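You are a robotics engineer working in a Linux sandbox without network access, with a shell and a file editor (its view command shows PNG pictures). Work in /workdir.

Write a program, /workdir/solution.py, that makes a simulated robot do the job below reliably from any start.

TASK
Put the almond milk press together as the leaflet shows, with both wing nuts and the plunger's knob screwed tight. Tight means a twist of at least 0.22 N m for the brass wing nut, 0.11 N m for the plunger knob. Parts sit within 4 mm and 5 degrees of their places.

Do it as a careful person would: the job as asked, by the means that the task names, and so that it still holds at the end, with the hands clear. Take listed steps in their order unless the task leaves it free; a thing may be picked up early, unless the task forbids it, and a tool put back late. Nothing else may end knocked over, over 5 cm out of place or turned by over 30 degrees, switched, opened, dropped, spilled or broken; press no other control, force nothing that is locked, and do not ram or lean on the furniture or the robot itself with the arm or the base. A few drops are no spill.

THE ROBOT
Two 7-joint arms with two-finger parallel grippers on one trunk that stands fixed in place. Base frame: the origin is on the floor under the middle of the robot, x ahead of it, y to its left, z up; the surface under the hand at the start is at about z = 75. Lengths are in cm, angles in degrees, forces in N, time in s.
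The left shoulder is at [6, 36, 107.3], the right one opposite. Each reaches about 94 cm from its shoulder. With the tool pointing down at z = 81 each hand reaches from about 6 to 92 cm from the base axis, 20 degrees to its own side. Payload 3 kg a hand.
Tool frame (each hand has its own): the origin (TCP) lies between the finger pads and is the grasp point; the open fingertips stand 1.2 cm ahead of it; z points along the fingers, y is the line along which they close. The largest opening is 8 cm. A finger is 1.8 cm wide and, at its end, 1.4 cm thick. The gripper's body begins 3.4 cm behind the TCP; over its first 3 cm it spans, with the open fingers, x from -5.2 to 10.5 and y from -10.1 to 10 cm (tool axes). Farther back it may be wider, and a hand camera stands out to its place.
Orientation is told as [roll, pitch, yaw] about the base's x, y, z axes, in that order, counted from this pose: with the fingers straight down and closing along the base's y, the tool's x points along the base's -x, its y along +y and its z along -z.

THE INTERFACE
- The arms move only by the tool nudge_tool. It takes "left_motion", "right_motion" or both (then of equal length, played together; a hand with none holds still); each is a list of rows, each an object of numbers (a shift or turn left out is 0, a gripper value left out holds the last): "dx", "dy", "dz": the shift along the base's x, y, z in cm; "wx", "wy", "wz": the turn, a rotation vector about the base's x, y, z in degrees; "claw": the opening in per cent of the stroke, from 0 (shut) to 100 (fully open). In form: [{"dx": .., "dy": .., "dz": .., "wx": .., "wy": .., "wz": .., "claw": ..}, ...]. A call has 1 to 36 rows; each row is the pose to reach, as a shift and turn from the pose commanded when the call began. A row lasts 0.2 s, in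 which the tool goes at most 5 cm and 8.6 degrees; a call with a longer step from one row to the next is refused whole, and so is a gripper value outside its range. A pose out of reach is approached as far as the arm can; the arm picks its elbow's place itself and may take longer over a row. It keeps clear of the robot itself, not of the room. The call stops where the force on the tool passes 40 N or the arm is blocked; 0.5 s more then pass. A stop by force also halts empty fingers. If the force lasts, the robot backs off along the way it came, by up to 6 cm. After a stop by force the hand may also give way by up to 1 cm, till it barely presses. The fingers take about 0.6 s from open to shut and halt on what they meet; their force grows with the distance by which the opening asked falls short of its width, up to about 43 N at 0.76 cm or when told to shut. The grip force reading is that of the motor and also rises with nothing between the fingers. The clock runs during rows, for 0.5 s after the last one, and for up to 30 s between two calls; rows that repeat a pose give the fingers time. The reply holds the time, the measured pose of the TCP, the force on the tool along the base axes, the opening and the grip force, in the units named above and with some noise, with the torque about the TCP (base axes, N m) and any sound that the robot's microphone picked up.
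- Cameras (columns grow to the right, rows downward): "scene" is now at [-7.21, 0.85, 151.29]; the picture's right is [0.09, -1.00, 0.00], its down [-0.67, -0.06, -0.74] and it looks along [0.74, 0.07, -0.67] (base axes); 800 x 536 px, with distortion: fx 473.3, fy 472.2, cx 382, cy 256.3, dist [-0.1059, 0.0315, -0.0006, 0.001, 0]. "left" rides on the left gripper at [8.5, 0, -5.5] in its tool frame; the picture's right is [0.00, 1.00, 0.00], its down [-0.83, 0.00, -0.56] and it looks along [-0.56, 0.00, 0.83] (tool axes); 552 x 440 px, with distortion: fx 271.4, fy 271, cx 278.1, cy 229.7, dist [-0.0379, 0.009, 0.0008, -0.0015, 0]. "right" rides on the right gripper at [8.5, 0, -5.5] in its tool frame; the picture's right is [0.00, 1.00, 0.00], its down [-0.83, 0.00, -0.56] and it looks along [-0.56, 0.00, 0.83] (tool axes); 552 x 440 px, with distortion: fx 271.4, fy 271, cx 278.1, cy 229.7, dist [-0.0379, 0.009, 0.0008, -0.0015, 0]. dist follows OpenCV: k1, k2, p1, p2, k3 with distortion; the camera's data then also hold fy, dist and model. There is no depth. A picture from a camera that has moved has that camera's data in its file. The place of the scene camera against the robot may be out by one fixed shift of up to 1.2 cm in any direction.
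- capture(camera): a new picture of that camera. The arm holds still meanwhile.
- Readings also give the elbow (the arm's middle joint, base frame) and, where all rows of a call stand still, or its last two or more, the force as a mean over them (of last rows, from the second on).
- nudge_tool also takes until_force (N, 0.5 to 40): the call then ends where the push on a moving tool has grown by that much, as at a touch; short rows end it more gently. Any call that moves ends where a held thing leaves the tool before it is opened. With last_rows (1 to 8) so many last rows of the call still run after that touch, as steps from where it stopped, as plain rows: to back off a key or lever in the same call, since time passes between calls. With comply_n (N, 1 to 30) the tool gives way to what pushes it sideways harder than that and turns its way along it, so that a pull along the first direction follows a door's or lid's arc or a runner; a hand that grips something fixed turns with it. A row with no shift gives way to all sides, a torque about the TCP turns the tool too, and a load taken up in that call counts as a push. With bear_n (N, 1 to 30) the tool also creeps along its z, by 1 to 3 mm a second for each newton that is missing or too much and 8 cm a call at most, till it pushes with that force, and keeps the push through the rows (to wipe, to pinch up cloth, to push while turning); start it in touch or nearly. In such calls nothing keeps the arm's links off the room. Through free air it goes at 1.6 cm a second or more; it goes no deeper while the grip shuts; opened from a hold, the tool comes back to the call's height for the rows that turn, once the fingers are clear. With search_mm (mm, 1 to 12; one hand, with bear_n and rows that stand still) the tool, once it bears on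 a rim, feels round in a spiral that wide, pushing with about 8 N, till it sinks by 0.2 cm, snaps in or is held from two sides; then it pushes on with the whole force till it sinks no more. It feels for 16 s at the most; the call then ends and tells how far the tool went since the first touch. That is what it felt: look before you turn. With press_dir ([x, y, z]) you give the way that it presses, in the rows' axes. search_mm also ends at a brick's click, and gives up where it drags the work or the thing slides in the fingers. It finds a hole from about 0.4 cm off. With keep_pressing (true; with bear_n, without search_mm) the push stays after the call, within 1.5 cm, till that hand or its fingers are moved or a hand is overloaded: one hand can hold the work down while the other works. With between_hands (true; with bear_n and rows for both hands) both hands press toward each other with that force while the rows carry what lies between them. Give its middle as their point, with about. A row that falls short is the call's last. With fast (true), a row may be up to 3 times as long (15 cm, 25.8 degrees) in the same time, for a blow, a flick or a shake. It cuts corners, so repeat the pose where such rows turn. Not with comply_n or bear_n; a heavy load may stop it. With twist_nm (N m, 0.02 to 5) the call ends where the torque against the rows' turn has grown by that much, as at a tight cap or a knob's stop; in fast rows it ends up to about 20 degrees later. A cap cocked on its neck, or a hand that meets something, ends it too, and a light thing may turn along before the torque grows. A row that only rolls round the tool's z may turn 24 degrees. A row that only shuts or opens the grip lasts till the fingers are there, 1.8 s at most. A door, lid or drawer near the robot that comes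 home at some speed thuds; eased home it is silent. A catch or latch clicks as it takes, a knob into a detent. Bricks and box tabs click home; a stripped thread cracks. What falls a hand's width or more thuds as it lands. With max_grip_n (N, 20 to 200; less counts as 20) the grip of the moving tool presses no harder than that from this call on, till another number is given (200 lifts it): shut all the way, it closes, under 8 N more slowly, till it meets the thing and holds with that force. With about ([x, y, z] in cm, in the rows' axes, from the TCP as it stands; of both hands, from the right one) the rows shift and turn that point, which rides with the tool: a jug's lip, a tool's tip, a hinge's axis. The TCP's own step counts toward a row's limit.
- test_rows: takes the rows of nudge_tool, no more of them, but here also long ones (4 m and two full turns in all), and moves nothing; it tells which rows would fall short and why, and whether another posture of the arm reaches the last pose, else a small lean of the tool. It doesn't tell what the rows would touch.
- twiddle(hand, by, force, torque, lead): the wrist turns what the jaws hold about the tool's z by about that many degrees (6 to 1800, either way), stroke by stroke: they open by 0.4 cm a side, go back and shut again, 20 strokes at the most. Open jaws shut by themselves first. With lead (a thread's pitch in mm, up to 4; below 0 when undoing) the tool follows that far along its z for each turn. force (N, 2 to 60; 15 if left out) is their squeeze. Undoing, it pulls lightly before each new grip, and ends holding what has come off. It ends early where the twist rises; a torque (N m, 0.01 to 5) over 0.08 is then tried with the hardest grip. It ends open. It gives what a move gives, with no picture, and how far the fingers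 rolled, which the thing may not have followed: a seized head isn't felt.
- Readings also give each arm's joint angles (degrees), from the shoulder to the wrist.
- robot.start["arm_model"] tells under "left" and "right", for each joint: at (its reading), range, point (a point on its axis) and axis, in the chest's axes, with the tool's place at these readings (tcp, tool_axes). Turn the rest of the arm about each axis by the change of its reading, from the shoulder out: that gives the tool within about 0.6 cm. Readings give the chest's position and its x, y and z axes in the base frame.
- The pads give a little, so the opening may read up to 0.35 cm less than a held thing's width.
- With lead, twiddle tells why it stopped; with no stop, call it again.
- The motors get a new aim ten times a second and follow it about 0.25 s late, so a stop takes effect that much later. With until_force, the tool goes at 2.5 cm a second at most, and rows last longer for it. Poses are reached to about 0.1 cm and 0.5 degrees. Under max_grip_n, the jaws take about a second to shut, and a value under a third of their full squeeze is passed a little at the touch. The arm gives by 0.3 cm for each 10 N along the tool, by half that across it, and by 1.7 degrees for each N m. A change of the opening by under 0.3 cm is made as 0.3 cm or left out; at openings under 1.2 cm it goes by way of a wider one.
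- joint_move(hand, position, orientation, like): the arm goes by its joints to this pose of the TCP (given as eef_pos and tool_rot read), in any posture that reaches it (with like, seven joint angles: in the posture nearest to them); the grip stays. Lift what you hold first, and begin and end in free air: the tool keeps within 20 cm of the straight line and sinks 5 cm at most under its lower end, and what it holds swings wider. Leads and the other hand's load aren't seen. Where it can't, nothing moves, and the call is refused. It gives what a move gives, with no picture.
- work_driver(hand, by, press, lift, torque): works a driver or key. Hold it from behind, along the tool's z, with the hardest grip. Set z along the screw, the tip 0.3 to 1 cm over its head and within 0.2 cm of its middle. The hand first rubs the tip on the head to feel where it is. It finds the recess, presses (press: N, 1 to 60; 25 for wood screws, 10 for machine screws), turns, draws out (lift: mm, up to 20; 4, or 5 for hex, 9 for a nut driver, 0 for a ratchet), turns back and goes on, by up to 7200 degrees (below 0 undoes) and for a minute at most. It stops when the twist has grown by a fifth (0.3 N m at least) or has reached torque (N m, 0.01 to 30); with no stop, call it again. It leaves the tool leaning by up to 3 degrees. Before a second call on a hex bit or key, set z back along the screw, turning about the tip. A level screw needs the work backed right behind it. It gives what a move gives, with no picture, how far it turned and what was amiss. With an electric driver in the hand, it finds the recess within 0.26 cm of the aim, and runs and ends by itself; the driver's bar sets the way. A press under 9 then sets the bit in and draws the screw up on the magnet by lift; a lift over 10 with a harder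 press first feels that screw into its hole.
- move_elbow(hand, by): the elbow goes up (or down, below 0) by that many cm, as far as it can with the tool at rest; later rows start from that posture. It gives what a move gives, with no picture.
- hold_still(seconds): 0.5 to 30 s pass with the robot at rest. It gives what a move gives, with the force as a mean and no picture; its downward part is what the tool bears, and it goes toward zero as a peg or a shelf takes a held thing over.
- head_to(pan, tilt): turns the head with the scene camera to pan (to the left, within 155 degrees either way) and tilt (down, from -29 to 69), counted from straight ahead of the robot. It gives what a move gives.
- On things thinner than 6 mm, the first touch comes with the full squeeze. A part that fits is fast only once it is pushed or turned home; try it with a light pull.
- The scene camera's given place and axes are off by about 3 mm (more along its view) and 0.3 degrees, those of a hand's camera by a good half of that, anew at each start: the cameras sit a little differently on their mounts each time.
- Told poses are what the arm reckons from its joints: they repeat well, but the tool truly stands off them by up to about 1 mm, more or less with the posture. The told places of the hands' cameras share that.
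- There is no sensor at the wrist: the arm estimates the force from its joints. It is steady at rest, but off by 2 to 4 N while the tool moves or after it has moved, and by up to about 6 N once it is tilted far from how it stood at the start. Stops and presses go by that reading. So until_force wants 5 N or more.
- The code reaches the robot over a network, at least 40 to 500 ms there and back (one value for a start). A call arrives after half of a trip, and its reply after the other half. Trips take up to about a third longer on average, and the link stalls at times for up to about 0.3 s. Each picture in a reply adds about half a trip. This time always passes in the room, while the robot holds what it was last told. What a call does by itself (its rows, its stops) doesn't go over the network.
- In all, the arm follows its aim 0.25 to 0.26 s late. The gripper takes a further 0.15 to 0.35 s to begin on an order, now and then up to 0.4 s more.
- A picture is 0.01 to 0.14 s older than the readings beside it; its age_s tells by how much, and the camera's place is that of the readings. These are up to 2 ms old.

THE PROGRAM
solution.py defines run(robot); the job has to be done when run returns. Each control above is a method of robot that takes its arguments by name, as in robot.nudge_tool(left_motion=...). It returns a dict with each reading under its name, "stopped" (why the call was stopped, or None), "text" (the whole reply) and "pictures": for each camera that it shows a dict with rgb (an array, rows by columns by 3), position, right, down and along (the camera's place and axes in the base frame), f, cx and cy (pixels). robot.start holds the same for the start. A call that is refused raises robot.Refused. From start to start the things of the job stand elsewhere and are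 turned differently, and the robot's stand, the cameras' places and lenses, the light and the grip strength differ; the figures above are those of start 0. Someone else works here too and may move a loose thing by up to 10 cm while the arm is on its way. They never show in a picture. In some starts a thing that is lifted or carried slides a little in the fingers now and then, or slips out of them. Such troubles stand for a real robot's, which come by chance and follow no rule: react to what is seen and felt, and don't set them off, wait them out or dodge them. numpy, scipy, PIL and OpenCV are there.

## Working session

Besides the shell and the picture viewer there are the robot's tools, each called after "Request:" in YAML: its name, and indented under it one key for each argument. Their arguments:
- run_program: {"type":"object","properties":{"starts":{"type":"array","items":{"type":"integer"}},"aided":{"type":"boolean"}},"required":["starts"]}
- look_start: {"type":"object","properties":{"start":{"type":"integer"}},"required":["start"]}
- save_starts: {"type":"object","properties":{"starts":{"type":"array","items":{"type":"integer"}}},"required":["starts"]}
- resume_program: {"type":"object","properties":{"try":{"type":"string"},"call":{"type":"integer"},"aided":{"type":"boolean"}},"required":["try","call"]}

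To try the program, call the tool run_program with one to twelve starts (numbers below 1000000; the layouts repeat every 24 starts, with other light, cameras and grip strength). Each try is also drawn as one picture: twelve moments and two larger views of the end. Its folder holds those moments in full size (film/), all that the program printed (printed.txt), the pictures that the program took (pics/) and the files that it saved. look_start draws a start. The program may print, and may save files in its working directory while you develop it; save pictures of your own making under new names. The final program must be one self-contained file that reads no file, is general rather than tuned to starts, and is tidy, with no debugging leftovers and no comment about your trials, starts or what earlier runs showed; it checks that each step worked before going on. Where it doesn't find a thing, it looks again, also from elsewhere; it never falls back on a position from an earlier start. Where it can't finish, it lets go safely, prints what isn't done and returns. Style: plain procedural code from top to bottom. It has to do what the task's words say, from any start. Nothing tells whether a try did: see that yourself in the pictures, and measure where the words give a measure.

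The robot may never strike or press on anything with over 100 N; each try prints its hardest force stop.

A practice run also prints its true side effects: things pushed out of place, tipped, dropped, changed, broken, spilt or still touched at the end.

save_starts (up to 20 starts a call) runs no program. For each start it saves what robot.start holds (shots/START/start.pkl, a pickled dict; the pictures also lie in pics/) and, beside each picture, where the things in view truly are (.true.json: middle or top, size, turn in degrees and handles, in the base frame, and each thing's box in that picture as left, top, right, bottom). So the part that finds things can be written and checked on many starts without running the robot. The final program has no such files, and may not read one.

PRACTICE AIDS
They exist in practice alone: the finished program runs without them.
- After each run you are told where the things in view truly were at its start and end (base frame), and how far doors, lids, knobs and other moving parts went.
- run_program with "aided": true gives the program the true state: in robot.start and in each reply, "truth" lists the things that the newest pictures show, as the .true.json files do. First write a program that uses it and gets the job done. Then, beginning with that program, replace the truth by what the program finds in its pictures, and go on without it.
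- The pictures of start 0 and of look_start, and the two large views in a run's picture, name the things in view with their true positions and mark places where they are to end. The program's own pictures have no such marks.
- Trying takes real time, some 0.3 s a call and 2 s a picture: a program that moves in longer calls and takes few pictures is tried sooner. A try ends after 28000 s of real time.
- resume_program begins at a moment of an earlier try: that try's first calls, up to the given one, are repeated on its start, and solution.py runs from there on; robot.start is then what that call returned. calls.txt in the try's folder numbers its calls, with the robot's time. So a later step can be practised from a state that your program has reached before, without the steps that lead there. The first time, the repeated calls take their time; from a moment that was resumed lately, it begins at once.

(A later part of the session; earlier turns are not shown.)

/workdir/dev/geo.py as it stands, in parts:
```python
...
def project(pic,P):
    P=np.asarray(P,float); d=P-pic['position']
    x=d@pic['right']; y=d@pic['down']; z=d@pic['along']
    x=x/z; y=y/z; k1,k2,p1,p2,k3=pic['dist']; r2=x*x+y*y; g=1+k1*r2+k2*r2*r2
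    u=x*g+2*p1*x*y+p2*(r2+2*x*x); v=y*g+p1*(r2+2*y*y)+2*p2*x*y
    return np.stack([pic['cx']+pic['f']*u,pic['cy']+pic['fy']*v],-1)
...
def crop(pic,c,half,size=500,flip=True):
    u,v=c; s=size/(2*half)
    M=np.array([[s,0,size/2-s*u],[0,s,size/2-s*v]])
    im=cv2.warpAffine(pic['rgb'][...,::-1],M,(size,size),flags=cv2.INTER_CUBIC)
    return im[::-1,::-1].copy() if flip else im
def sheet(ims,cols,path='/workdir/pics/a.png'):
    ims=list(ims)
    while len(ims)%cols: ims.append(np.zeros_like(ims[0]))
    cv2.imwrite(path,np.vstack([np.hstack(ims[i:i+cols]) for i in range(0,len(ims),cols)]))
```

Request:
run_program:
  starts: [6]

```text
start 6: the program ran to its end; ended at 54 s after 46 calls; force stops 0; side effects: none; picture: runs/007_start6/film.png
truly, at the start (base frame, cm): press base middle [70.0, 0.0, 84.0], turned -90.0 degrees; milk bowl middle [75.6, 22.7, 78.2], turned -90.0 degrees; white sieve stand middle [55.4, 4.1, 76.0], turned 122.0 degrees; sieve disc middle [56.1, -39.3, 76.8], turned 148.0 degrees; perforated cylinder middle [82.2, -10.7, 78.7], turned -5.0 degrees; plunger middle [79.4, -34.0, 84.4], turned -44.0 degrees; walnut crossbar middle [68.8, 40.5, 76.8], turned 0.0 degrees; black spacer sleeve middle [71.8, 33.0, 82.4], turned -90.0 degrees; black spacer sleeve middle [68.3, -30.0, 82.4], turned -90.0 degrees; plunger knob middle [68.5, -39.7, 77.8], turned 23.0 degrees; brass wing nut middle [52.8, 38.8, 75.7], turned -58.0 degrees; brass wing nut middle [51.3, -22.9, 75.8], turned -74.0 degrees; drying board middle [68.8, 29.5, 76.5], turned -90.0 degrees; drying board middle [68.8, -29.5, 76.5], turned -90.0 degrees; lid middle [98.5, 27.5, 84.9], turned -75.0 degrees; press leaflet middle [99.1, -0.5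, 88.3], turned -89.0 degrees
truly, at the end (base frame, cm): press base middle [70.0, 0.0, 84.0], turned -90.0 degrees; milk bowl middle [75.6, 22.7, 78.2], turned -90.0 degrees; white sieve stand middle [55.4, 4.1, 76.0], turned 122.0 degrees; sieve disc middle [56.1, -39.3, 76.8], turned 148.0 degrees; perforated cylinder middle [82.2, -10.7, 78.7], turned -5.0 degrees; plunger middle [79.4, -34.0, 84.4], turned -44.0 degrees; walnut crossbar middle [68.8, 40.5, 76.8], turned 0.0 degrees; black spacer sleeve middle [71.8, 33.0, 82.4], turned -90.0 degrees; black spacer sleeve middle [68.3, -30.0, 82.4], turned -90.0 degrees; plunger knob middle [68.5, -39.7, 77.8], turned 23.0 degrees; brass wing nut middle [52.8, 38.8, 75.7], turned -58.0 degrees; brass wing nut middle [51.3, -22.9, 75.8], turned -74.0 degrees; drying board middle [68.8, -29.5, 76.5], turned -90.0 degrees; drying board middle [68.8, 29.5, 76.5], turned -90.0 degrees
[50.0, -0.36, 108.86] 8.0 0.1
[49.92, -0.39, 108.88] 8.0 0.0
[49.92, -0.35, 108.93] 2.41 0.0
[50.02, -0.33, 108.93] 0.0 26.4
```

```bash
cd /workdir/dev; cat > ortho.py <<'E'
from geo import *
def ortho(pic,org,ax,ay,xr,yr,s=30,grid=1,lab=2):
    xs=np.arange(xr[0],xr[1],1/s); ys=np.arange(yr[0],yr[1],1/s)
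    X,Y=np.meshgrid(xs,ys); P=np.array(org)+X[...,None]*np.array(ax)+Y[...,None]*np.array(ay)
    uv=project(pic,P).astype(np.float32)
    im=cv2.remap(np.ascontiguousarray(pic['rgb'][...,::-1]),uv[...,0],uv[...,1],cv2.INTER_CUBIC)
    ov=im.copy()
    for x in np.arange(np.ceil(xr[0]/grid)*grid,xr[1],grid):
        u=int(round((x-xr[0])*s)); cv2.line(ov,(u,0),(u,im.shape[0]),(0,0,255),1)
    for y in np.arange(np.ceil(yr[0]/grid)*grid,yr[1],grid):
        v=int(round((y-yr[0])*s)); cv2.line(ov,(0,v),(im.shape[1],v),(0,0,255),1)
    im=cv2.addWeighted(im,0.75,ov,0.25,0)
    for x in np.arange(np.ceil(xr[0]/lab)*lab,xr[1],lab): cv2.putText(im,'%g'%round(x,2),(int((x-xr[0])*s)-5,12),0,0.4,(255,0,0),1)
    for y in np.arange(np.ceil(yr[0]/lab)*lab,yr[1],lab): cv2.putText(im,'%g'%round(y,2),(0,int((y-yr[0])*s)+4),0,0.4,(255,0,0),1)
    return im
E
python3 - <<'E'
from ortho import *
import pickle,glob
o=pickle.load(open(sorted(glob.glob('../runs/*/shots.pkl'))[-1],'rb'))
ims=[]
def O(i,a,b,xr,yr,s,off=[0,0,0]):
    n,h,pic,(p,R),w=o[i]; return ortho(pic,p+R@off,R[:,a],R[:,b],xr,yr,s)
sheet([O(0,0,2,(-13,13),(-22,4),26),O(3,1,2,(-13,13),(-22,4),26),O(9,1,2,(-13,13),(-22,4),26),O(12,0,1,(-13,13),(-13,13),26,[0,0,-5])],2)
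sheet([O(1,0,2,(-6.5,6.5),(-6,2),52,[0,4,0]),O(4,1,2,(-6.5,6.5),(-6,2),52),O(7,1,2,(-6.5,6.5),(-6,2),52),O(10,1,2,(-6.5,6.5),(-6,2),52)],2,'../pics/b.png')
E
```

```text
(no output)
```

View /workdir/pics/a.png

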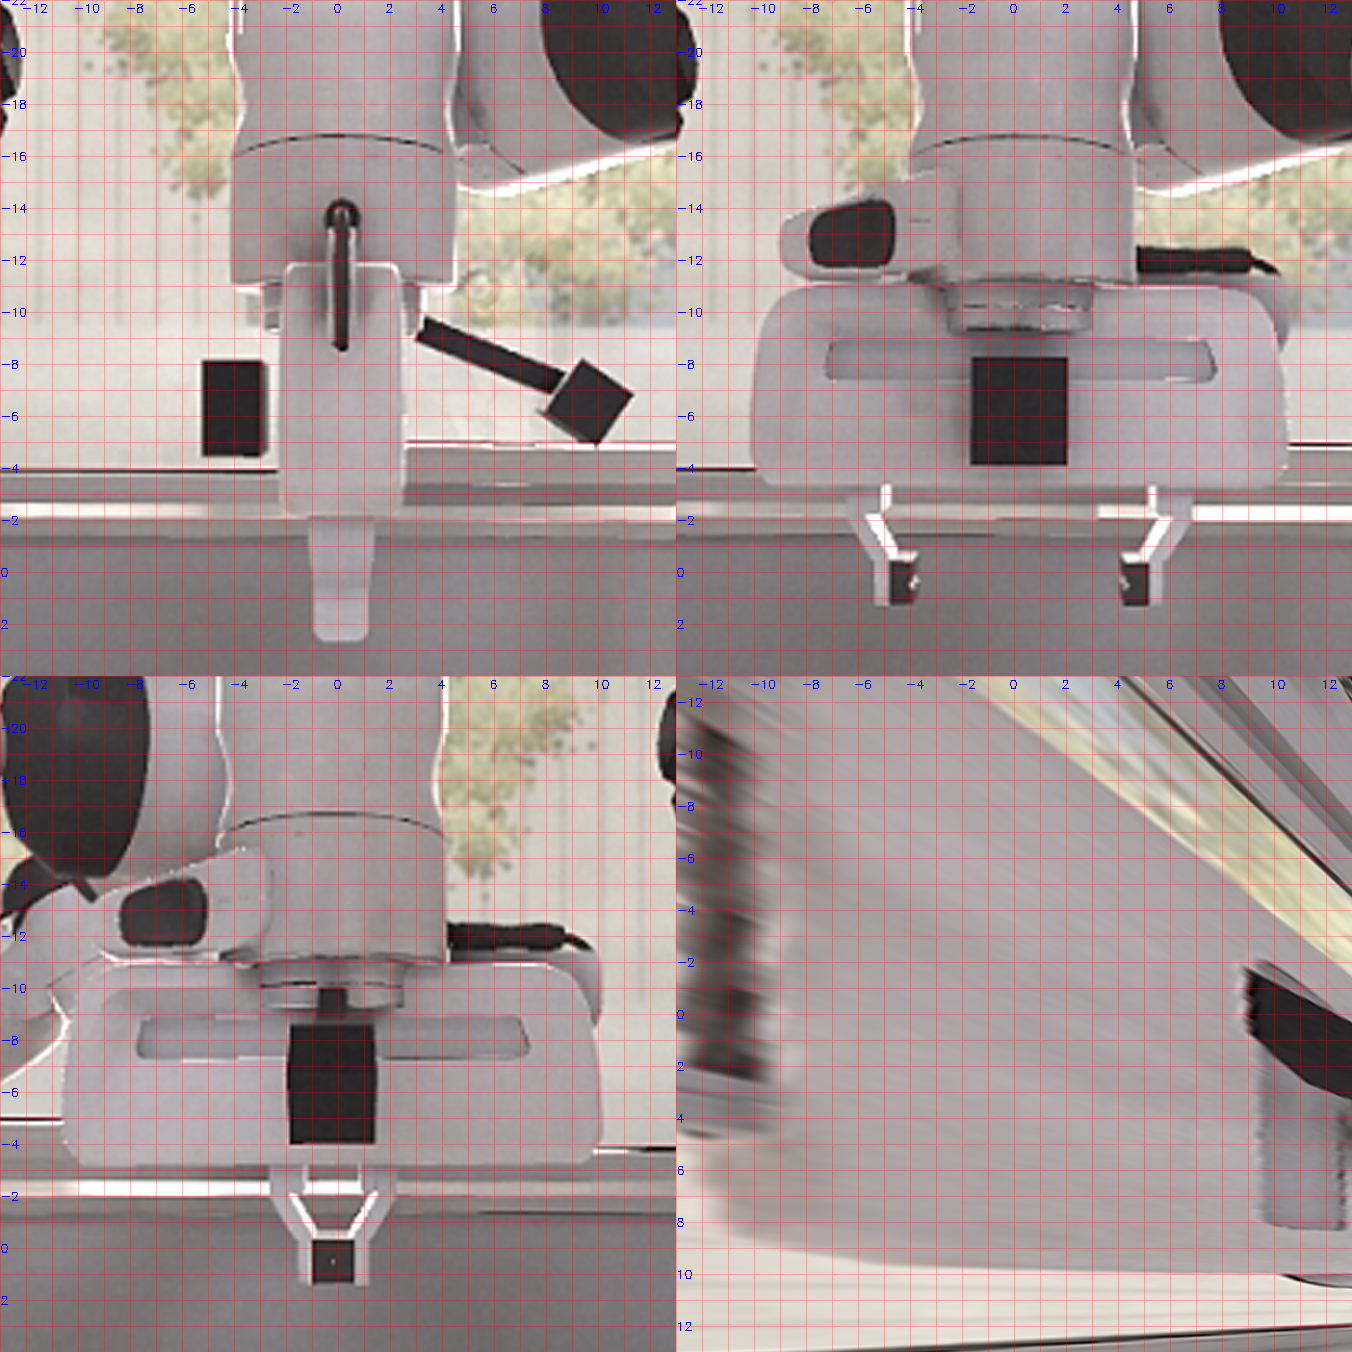

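View /workdir/pics/b.png

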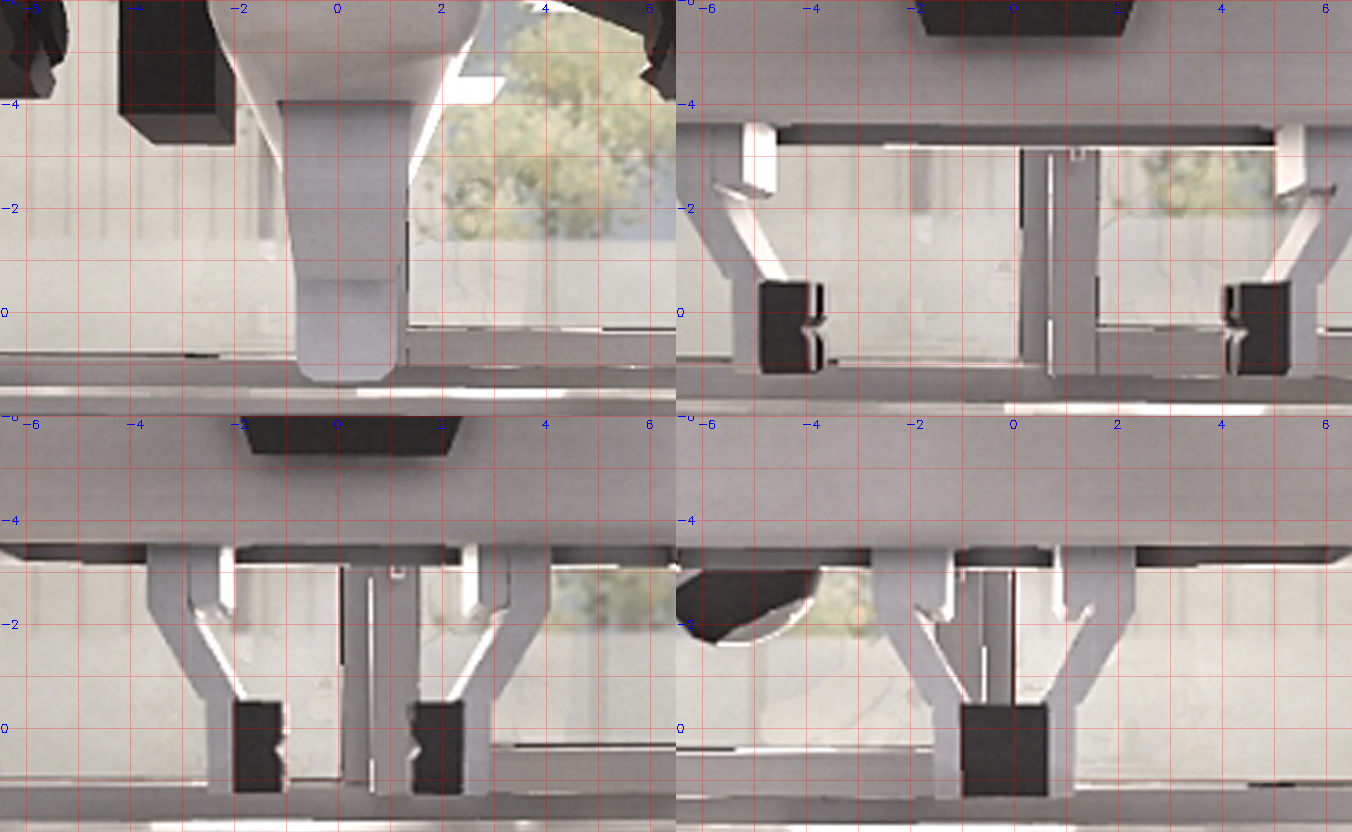

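```bash
cd /workdir/dev; python3 - <<'E'
from ortho import *
import pickle,glob
o=pickle.load(open('../runs/006_start6/shots.pkl','rb'))
X,Y,Z=np.eye(3)
def yawv(a): a=np.radians(a); return np.array([np.cos(a),np.sin(a),0]),np.array([-np.sin(a),np.cos(a),0])
ims=[]
a,b=yawv(-74); ims.append(ortho(o[9][2],[51.3,-22.9,75.97],a,b,(-2.25,2.25),(-2.25,2.25),100,0.2,1))
ims.append(ortho(o[10][2],[51.3,-22.9,75.97],a,b,(-2.25,2.25),(-2.25,2.25),100,0.2,1))
ims.append(ortho(o[0][2],[55.4,4.1,77],-Y,-X,(-5,5),(-5,5),45,0.5,1))
ims.append(ortho(o[4][2],[68.8,40.5,77.6],-Y,-X,(-11.25,11.25),(-11.25,11.25),20,1,2))
ims.append(ortho(o[8][2],[70,0,77],-Y,-X,(-11.25,11.25),(-11.25,11.25),20,1,2))
ims.append(ortho(o[5][2],[71.8,33,88.8],-Y,-X,(-1.5,1.5),(-1.5,1.5),150,0.1,.5))
ims.append(ortho(o[7][2],[70,8,93],-Y,-Z,(-1.5,1.5),(-1,2),150,0.1,.5))
ims.append(ortho(o[14][2],[79.4,-34,92.8],-Y,-Z,(-1.5,1.5),(-1,2),150,0.1,.5))
ims.append(ortho(o[15][2],[82.2,-10.7,82.4],-Y,-X,(-5,5),(-5,5),45,0.5,1))
sheet([i[:450,:450] for i in ims],3)
E
```

```text
(no output)
```

View /workdir/pics/a.png

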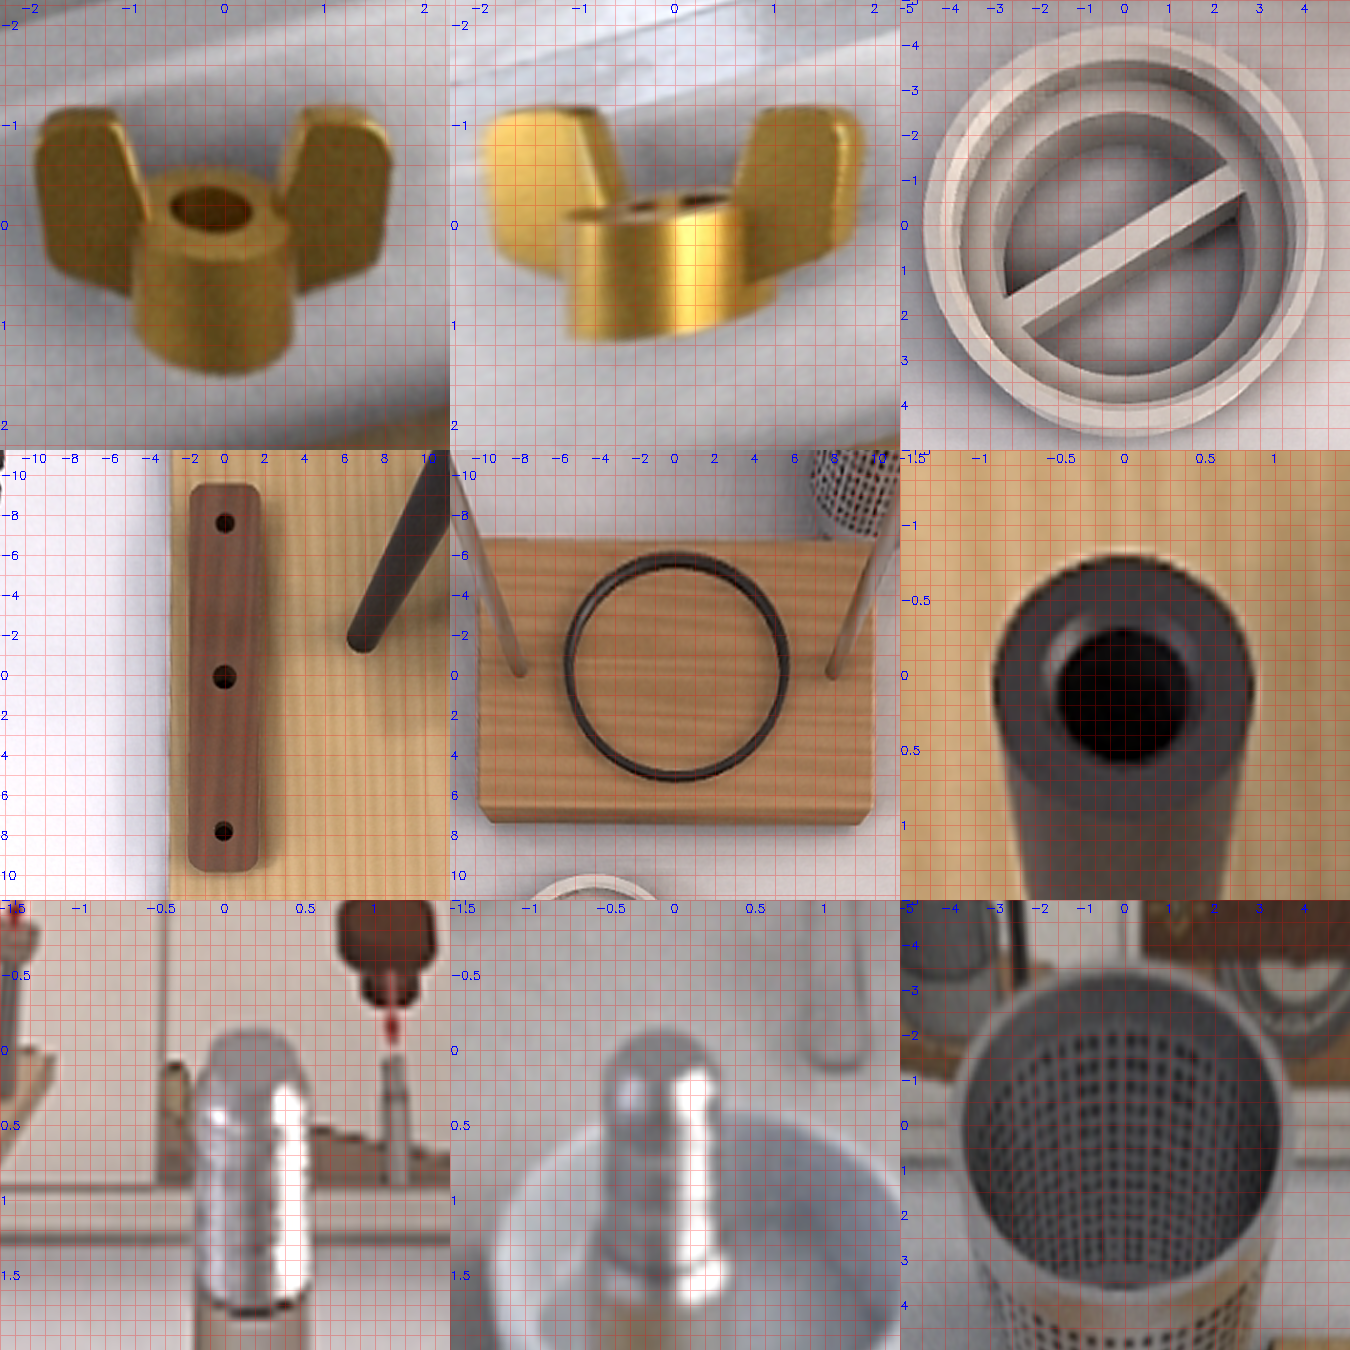

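```bash
cd /workdir/dev; python3 - <<'E'
from ortho import *
import pickle,glob
from scipy.spatial.transform import Rotation as Rot
R0=np.diag([-1.,1,-1])
def box(lo,hi):
    c=[(x,y,z) for x in (lo[0],hi[0]) for y in (lo[1],hi[1]) for z in (lo[2],hi[2])]
    return [(np.array(a),np.array(b)) for i,a in enumerate(c) for b in c[i+1:] if sum(u!=v for u,v in zip(a,b))==1]
ims=[]
def show(pic,p,R,w,sg):
    c=project(pic,p+R@[0,sg*(w/2+.4),0.3]); im=crop(pic,c,45,340,False); s=340/90
    for a,b in box((-.88,sg*w/2,-.5),(.88,sg*(w/2+.9),1.2)):
        u=[tuple(int(x*16) for x in (project(pic,p+R@q)-c)*s+170) for q in (a,b)]
        cv2.line(im,u[0],u[1],(0,0,255),1,cv2.LINE_AA,4)
    return im
for s in (0,1,2,3):
    d=pickle.load(open(f'../shots/{s}/start.pkl','rb'))
    for h in('left','right')[s%2:s%2+1]:
        for sg in (-1,1): ims.append(show(d['pictures'][h],np.array(d[h+'_eef_pos']),R0,d[h+'_grip_width'],sg))
o=pickle.load(open('../runs/007_start6/shots.pkl','rb'))
for i,sg in ((5,1),(8,-1),(8,1),(11,1)):
    n,h,pic,(p,R),w=o[i]; ims.append(show(pic,p,R,w,sg))
sheet(ims,4)
for s in range(0,24,2):
    d=pickle.load(open(f'../shots/{s}/start.pkl','rb')); pic=d['pictures']['left']; sc=d['pictures']['scene']
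    print(s,(R0@(pic['position']-d['left_eef_pos'])).round(2),(R0@pic['along']).round(3),pic['f'],pic['rgb'].shape,pic['dist'][:2],'|',sc['position'],sc['f'],sc['rgb'].shape,d['head pan, tilt'],d['chest position'])
E
```

```text
0 [ 8.48 -0.1  -5.44] [-0.563  0.     0.827] 271.4 (440, 552, 3) [-0.0379  0.009 ] | [ -7.21   0.85 151.29] 473.3 (536, 800, 3) [5.3, 42.3] [-0.0, 0.01, 107.32]
2 [ 8.49 -0.07 -5.45] [-0.562  0.     0.827] 271.4 (440, 552, 3) [-0.0379  0.009 ] | [ -7.31  -0.74 151.09] 407.6 (536, 800, 3) [-4.7, 43.6] [0.01, -0.01, 107.3]
4 [ 8.44  0.12 -5.47] [-0.564 -0.001  0.826] 271.4 (440, 552, 3) [-0.0379  0.009 ] | [-7.1900e+00  3.0000e-02  1.5126e+02] 400.5 (536, 800, 3) [0.2, 42.5] [-0.0, -0.0, 107.3]
6 [ 8.63  0.01 -5.44] [-0.562 -0.001  0.827] 271.4 (440, 552, 3) [-0.0379  0.009 ] | [ -7.33  -0.36 151.02] 394.2 (536, 800, 3) [-2.3, 44.0] [0.01, 0.02, 107.28]
8 [ 8.61  0.03 -5.46] [-0.562  0.002  0.827] 271.4 (440, 552, 3) [-0.0379  0.009 ] | [-7.0500e+00  1.0000e-02  1.5152e+02] 375.9 (536, 800, 3) [0.0, 40.8] [-0.01, 0.0, 107.31]
10 [ 8.41  0.06 -5.43] [-0.562  0.001  0.827] 271.4 (440, 552, 3) [-0.0379  0.009 ] | [ -7.33   1.18 151.14] 407.1 (536, 800, 3) [7.4, 43.2] [-0.02, 0.01, 107.31]
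12 [ 8.61 -0.11 -5.46] [-0.563  0.     0.827] 271.4 (440, 552, 3) [-0.0379  0.009 ] | [ -7.29  -0.43 151.09] 397.2 (536, 800, 3) [-2.7, 43.5] [-0.01, -0.01, 107.3]
14 [ 8.41  0.   -5.44] [-0.562  0.001  0.827] 271.4 (440, 552, 3) [-0.0379  0.009 ] | [ -7.4   -0.42 150.89] 440.4 (536, 800, 3) [-2.7, 44.8] [0.0, -0.01, 107.28]
16 [ 8.48 -0.1  -5.46] [-0.562 -0.002  0.827] 271.4 (440, 552, 3) [-0.0379  0.009 ] | [ -7.19  -0.77 151.34] 422.9 (536, 800, 3) [-4.8, 42.0] [0.01, -0.0, 107.3]
18 [ 8.51  0.13 -5.47] [-0.563 -0.001  0.826] 271.4 (440, 552, 3) [-0.0379  0.009 ] | [ -7.3    0.71 151.09] 463.1 (536, 800, 3) [4.4, 43.5] [0.01, -0.01, 107.29]
20 [ 8.53 -0.1  -5.44] [-0.563  0.     0.827] 271.4 (440, 552, 3) [-0.0379  0.009 ] | [ -7.37  -0.19 150.94] 346.8 (536, 800, 3) [-1.2, 44.4] [-0.01, 0.02, 107.3]
22 [ 8.43  0.11 -5.43] [-0.562 -0.003  0.827] 271.4 (440, 552, 3) [-0.0379  0.009 ] | [ -7.27  -0.79 151.16] 474.7 (536, 800, 3) [-5.0, 43.1] [0.0, 0.0, 107.31]
```

View /workdir/pics/a.png

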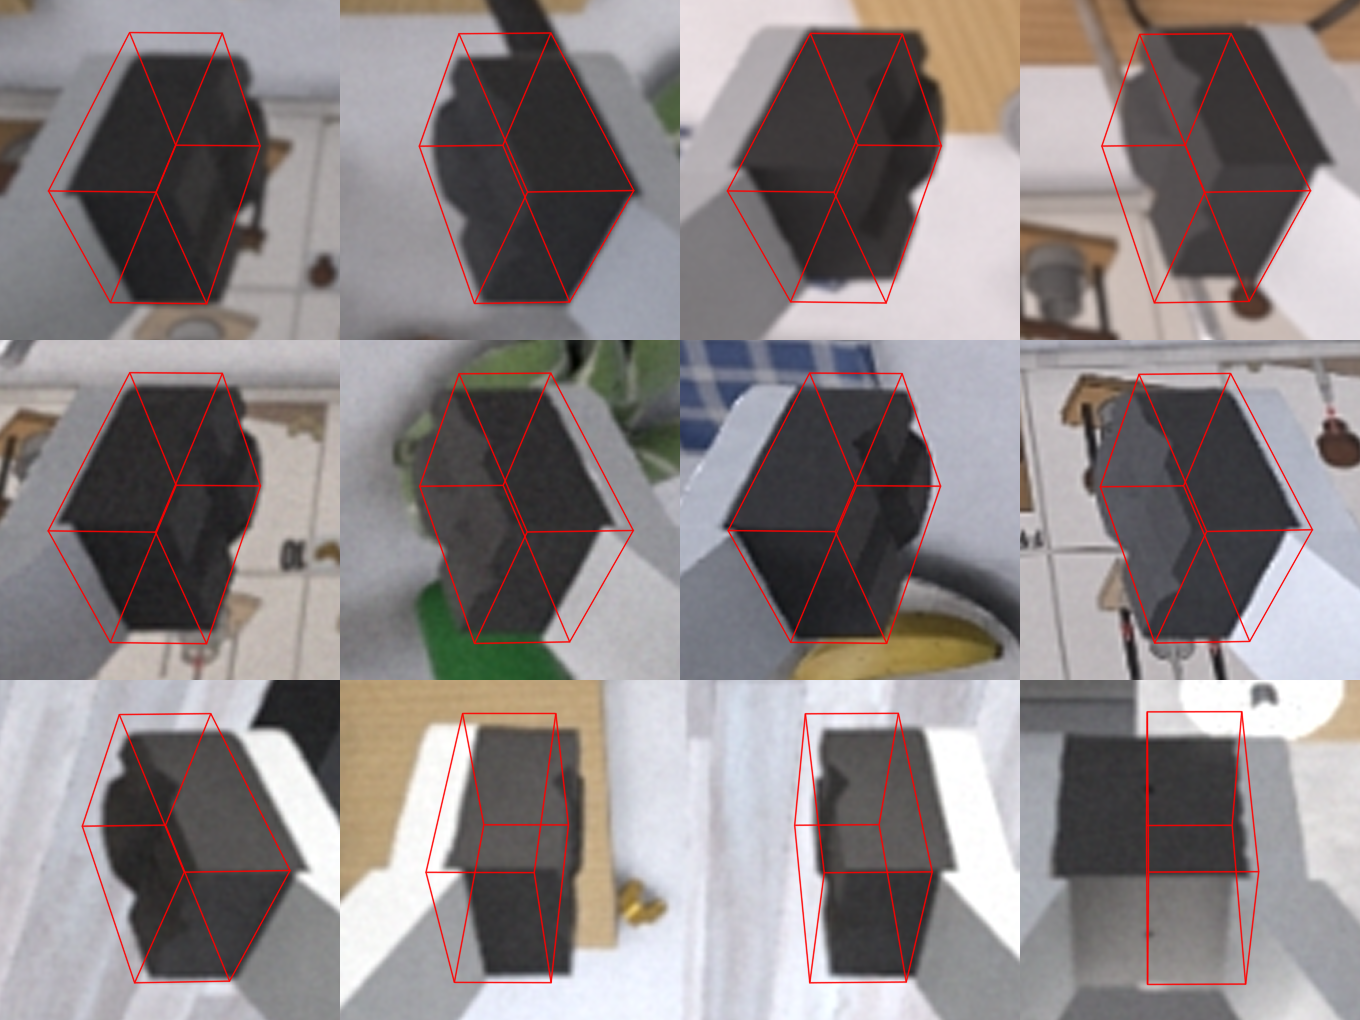

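```bash
cd /workdir/dev; python3 - <<'E'
from ortho import *
import pickle,glob
np.set_printoptions(suppress=True,precision=3,linewidth=150)
for f in ('006','007'):
  o=pickle.load(open(f'../runs/{f}_start6/shots.pkl','rb'))
  for e in o:
    n,h,pic,(p,R)=e[:4]
    if n=='hand': continue
    Rc=np.array([pic['right'],pic['down'],pic['along']]).T
    a=np.radians(34.24); M=np.array([[0,1,0],[-np.cos(a),0,-np.sin(a)],[-np.sin(a),0,np.cos(a)]]).T
    Rt=Rc@M.T
    print(n,h,R.T@(pic['position']-p),R.T@pic['along'],R.T@pic['right'],'base-frame diff',pic['position']-Rt@[8.5,0,-5.5]-p,pic['age_s'])
E
```

```text
stand left [ 8.598 -0.002 -5.425] [-0.561 -0.001  0.828] [-0.002  1.    -0.   ] base-frame diff [-0.119 -0.019 -0.069] 0.082
stand left [ 8.622 -0.049 -5.493] [-0.563 -0.002  0.827] [-0.002  1.     0.001] base-frame diff [-0.137 -0.    -0.031] 0.092
nut left [ 8.598  0.016 -5.399] [-0.563 -0.001  0.826] [-0.004  1.    -0.001] base-frame diff [-0.104 -0.009 -0.091] 0.095
nut left [ 8.48  -0.116 -5.423] [-0.562 -0.001  0.827] [-0.002  1.     0.   ] base-frame diff [-0.131 -0.012 -0.081] 0.106
bar left [ 8.586  0.009 -5.373] [-0.561 -0.001  0.827] [-0.002  1.    -0.   ] base-frame diff [-0.115 -0.005 -0.122] 0.11
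sleeve left [ 8.606 -0.011 -5.4  ] [-0.561 -0.002  0.828] [-0.002  1.     0.   ] base-frame diff [-0.133 -0.032 -0.095] 0.111
bowl left [ 8.615 -0.023 -5.414] [-0.561 -0.001  0.828] [-0.002  1.     0.   ] base-frame diff [-0.105 -0.04  -0.126] 0.092
post left [ 8.631  0.011 -5.474] [-0.563 -0.001  0.827] [-0.003  1.     0.   ] base-frame diff [-0.118 -0.011 -0.058] 0.104
base left [ 8.67  -0.029 -5.478] [-0.563 -0.003  0.827] [-0.003  1.     0.002] base-frame diff [-0.164 -0.062 -0.053] 0.102
nut2 right [ 8.639 -0.072 -5.402] [-0.562 -0.002  0.827] [-0.003  1.     0.   ] base-frame diff [-0.149 -0.101 -0.092] 0.098
nut2 right [ 8.569  0.055 -5.468] [-0.563 -0.001  0.827] [-0.002  1.    -0.   ] base-frame diff [-0.042 -0.066 -0.04 ] 0.112
disc right [ 8.543 -0.056 -5.435] [-0.562 -0.001  0.827] [-0.002  1.    -0.   ] base-frame diff [-0.049 -0.073 -0.075] 0.106
knob right [ 8.566 -0.124 -5.456] [-0.562 -0.002  0.827] [-0.001  1.     0.001] base-frame diff [-0.1   -0.114 -0.071] 0.085
plunger right [ 8.608 -0.03  -5.497] [-0.562 -0.003  0.827] [-0.002  1.     0.002] base-frame diff [-0.097 -0.058 -0.062] 0.113
plunger right [ 8.601 -0.042 -5.479] [-0.561 -0.002  0.828] [-0.002  1.     0.001] base-frame diff [-0.092 -0.064 -0.078] 0.083
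cyl right [ 8.613 -0.023 -5.457] [-0.563 -0.002  0.827] [-0.002  1.     0.001] base-frame diff [-0.104 -0.048 -0.065] 0.105
own right [ 8.59 -0.08 -5.47] [-0.561 -0.001  0.827] [-0.003  1.    -0.001] base-frame diff [-0.098 -0.095 -0.041] 0.107
own right [ 8.56   0.104 -5.47 ] [-0.562 -0.002  0.827] [-0.003  1.    -0.   ] base-frame diff [-0.079 -0.063 -0.033] 0.095
own right [ 8.59   0.086 -5.481] [-0.562 -0.001  0.827] [-0.002  1.    -0.   ] base-frame diff [-0.073 -0.093 -0.026] 0.089
own right [ 8.421 -0.076 -5.44 ] [-0.563 -0.002  0.827] [-0.002  1.     0.001] base-frame diff [-0.102 -0.08  -0.059] 0.102
```

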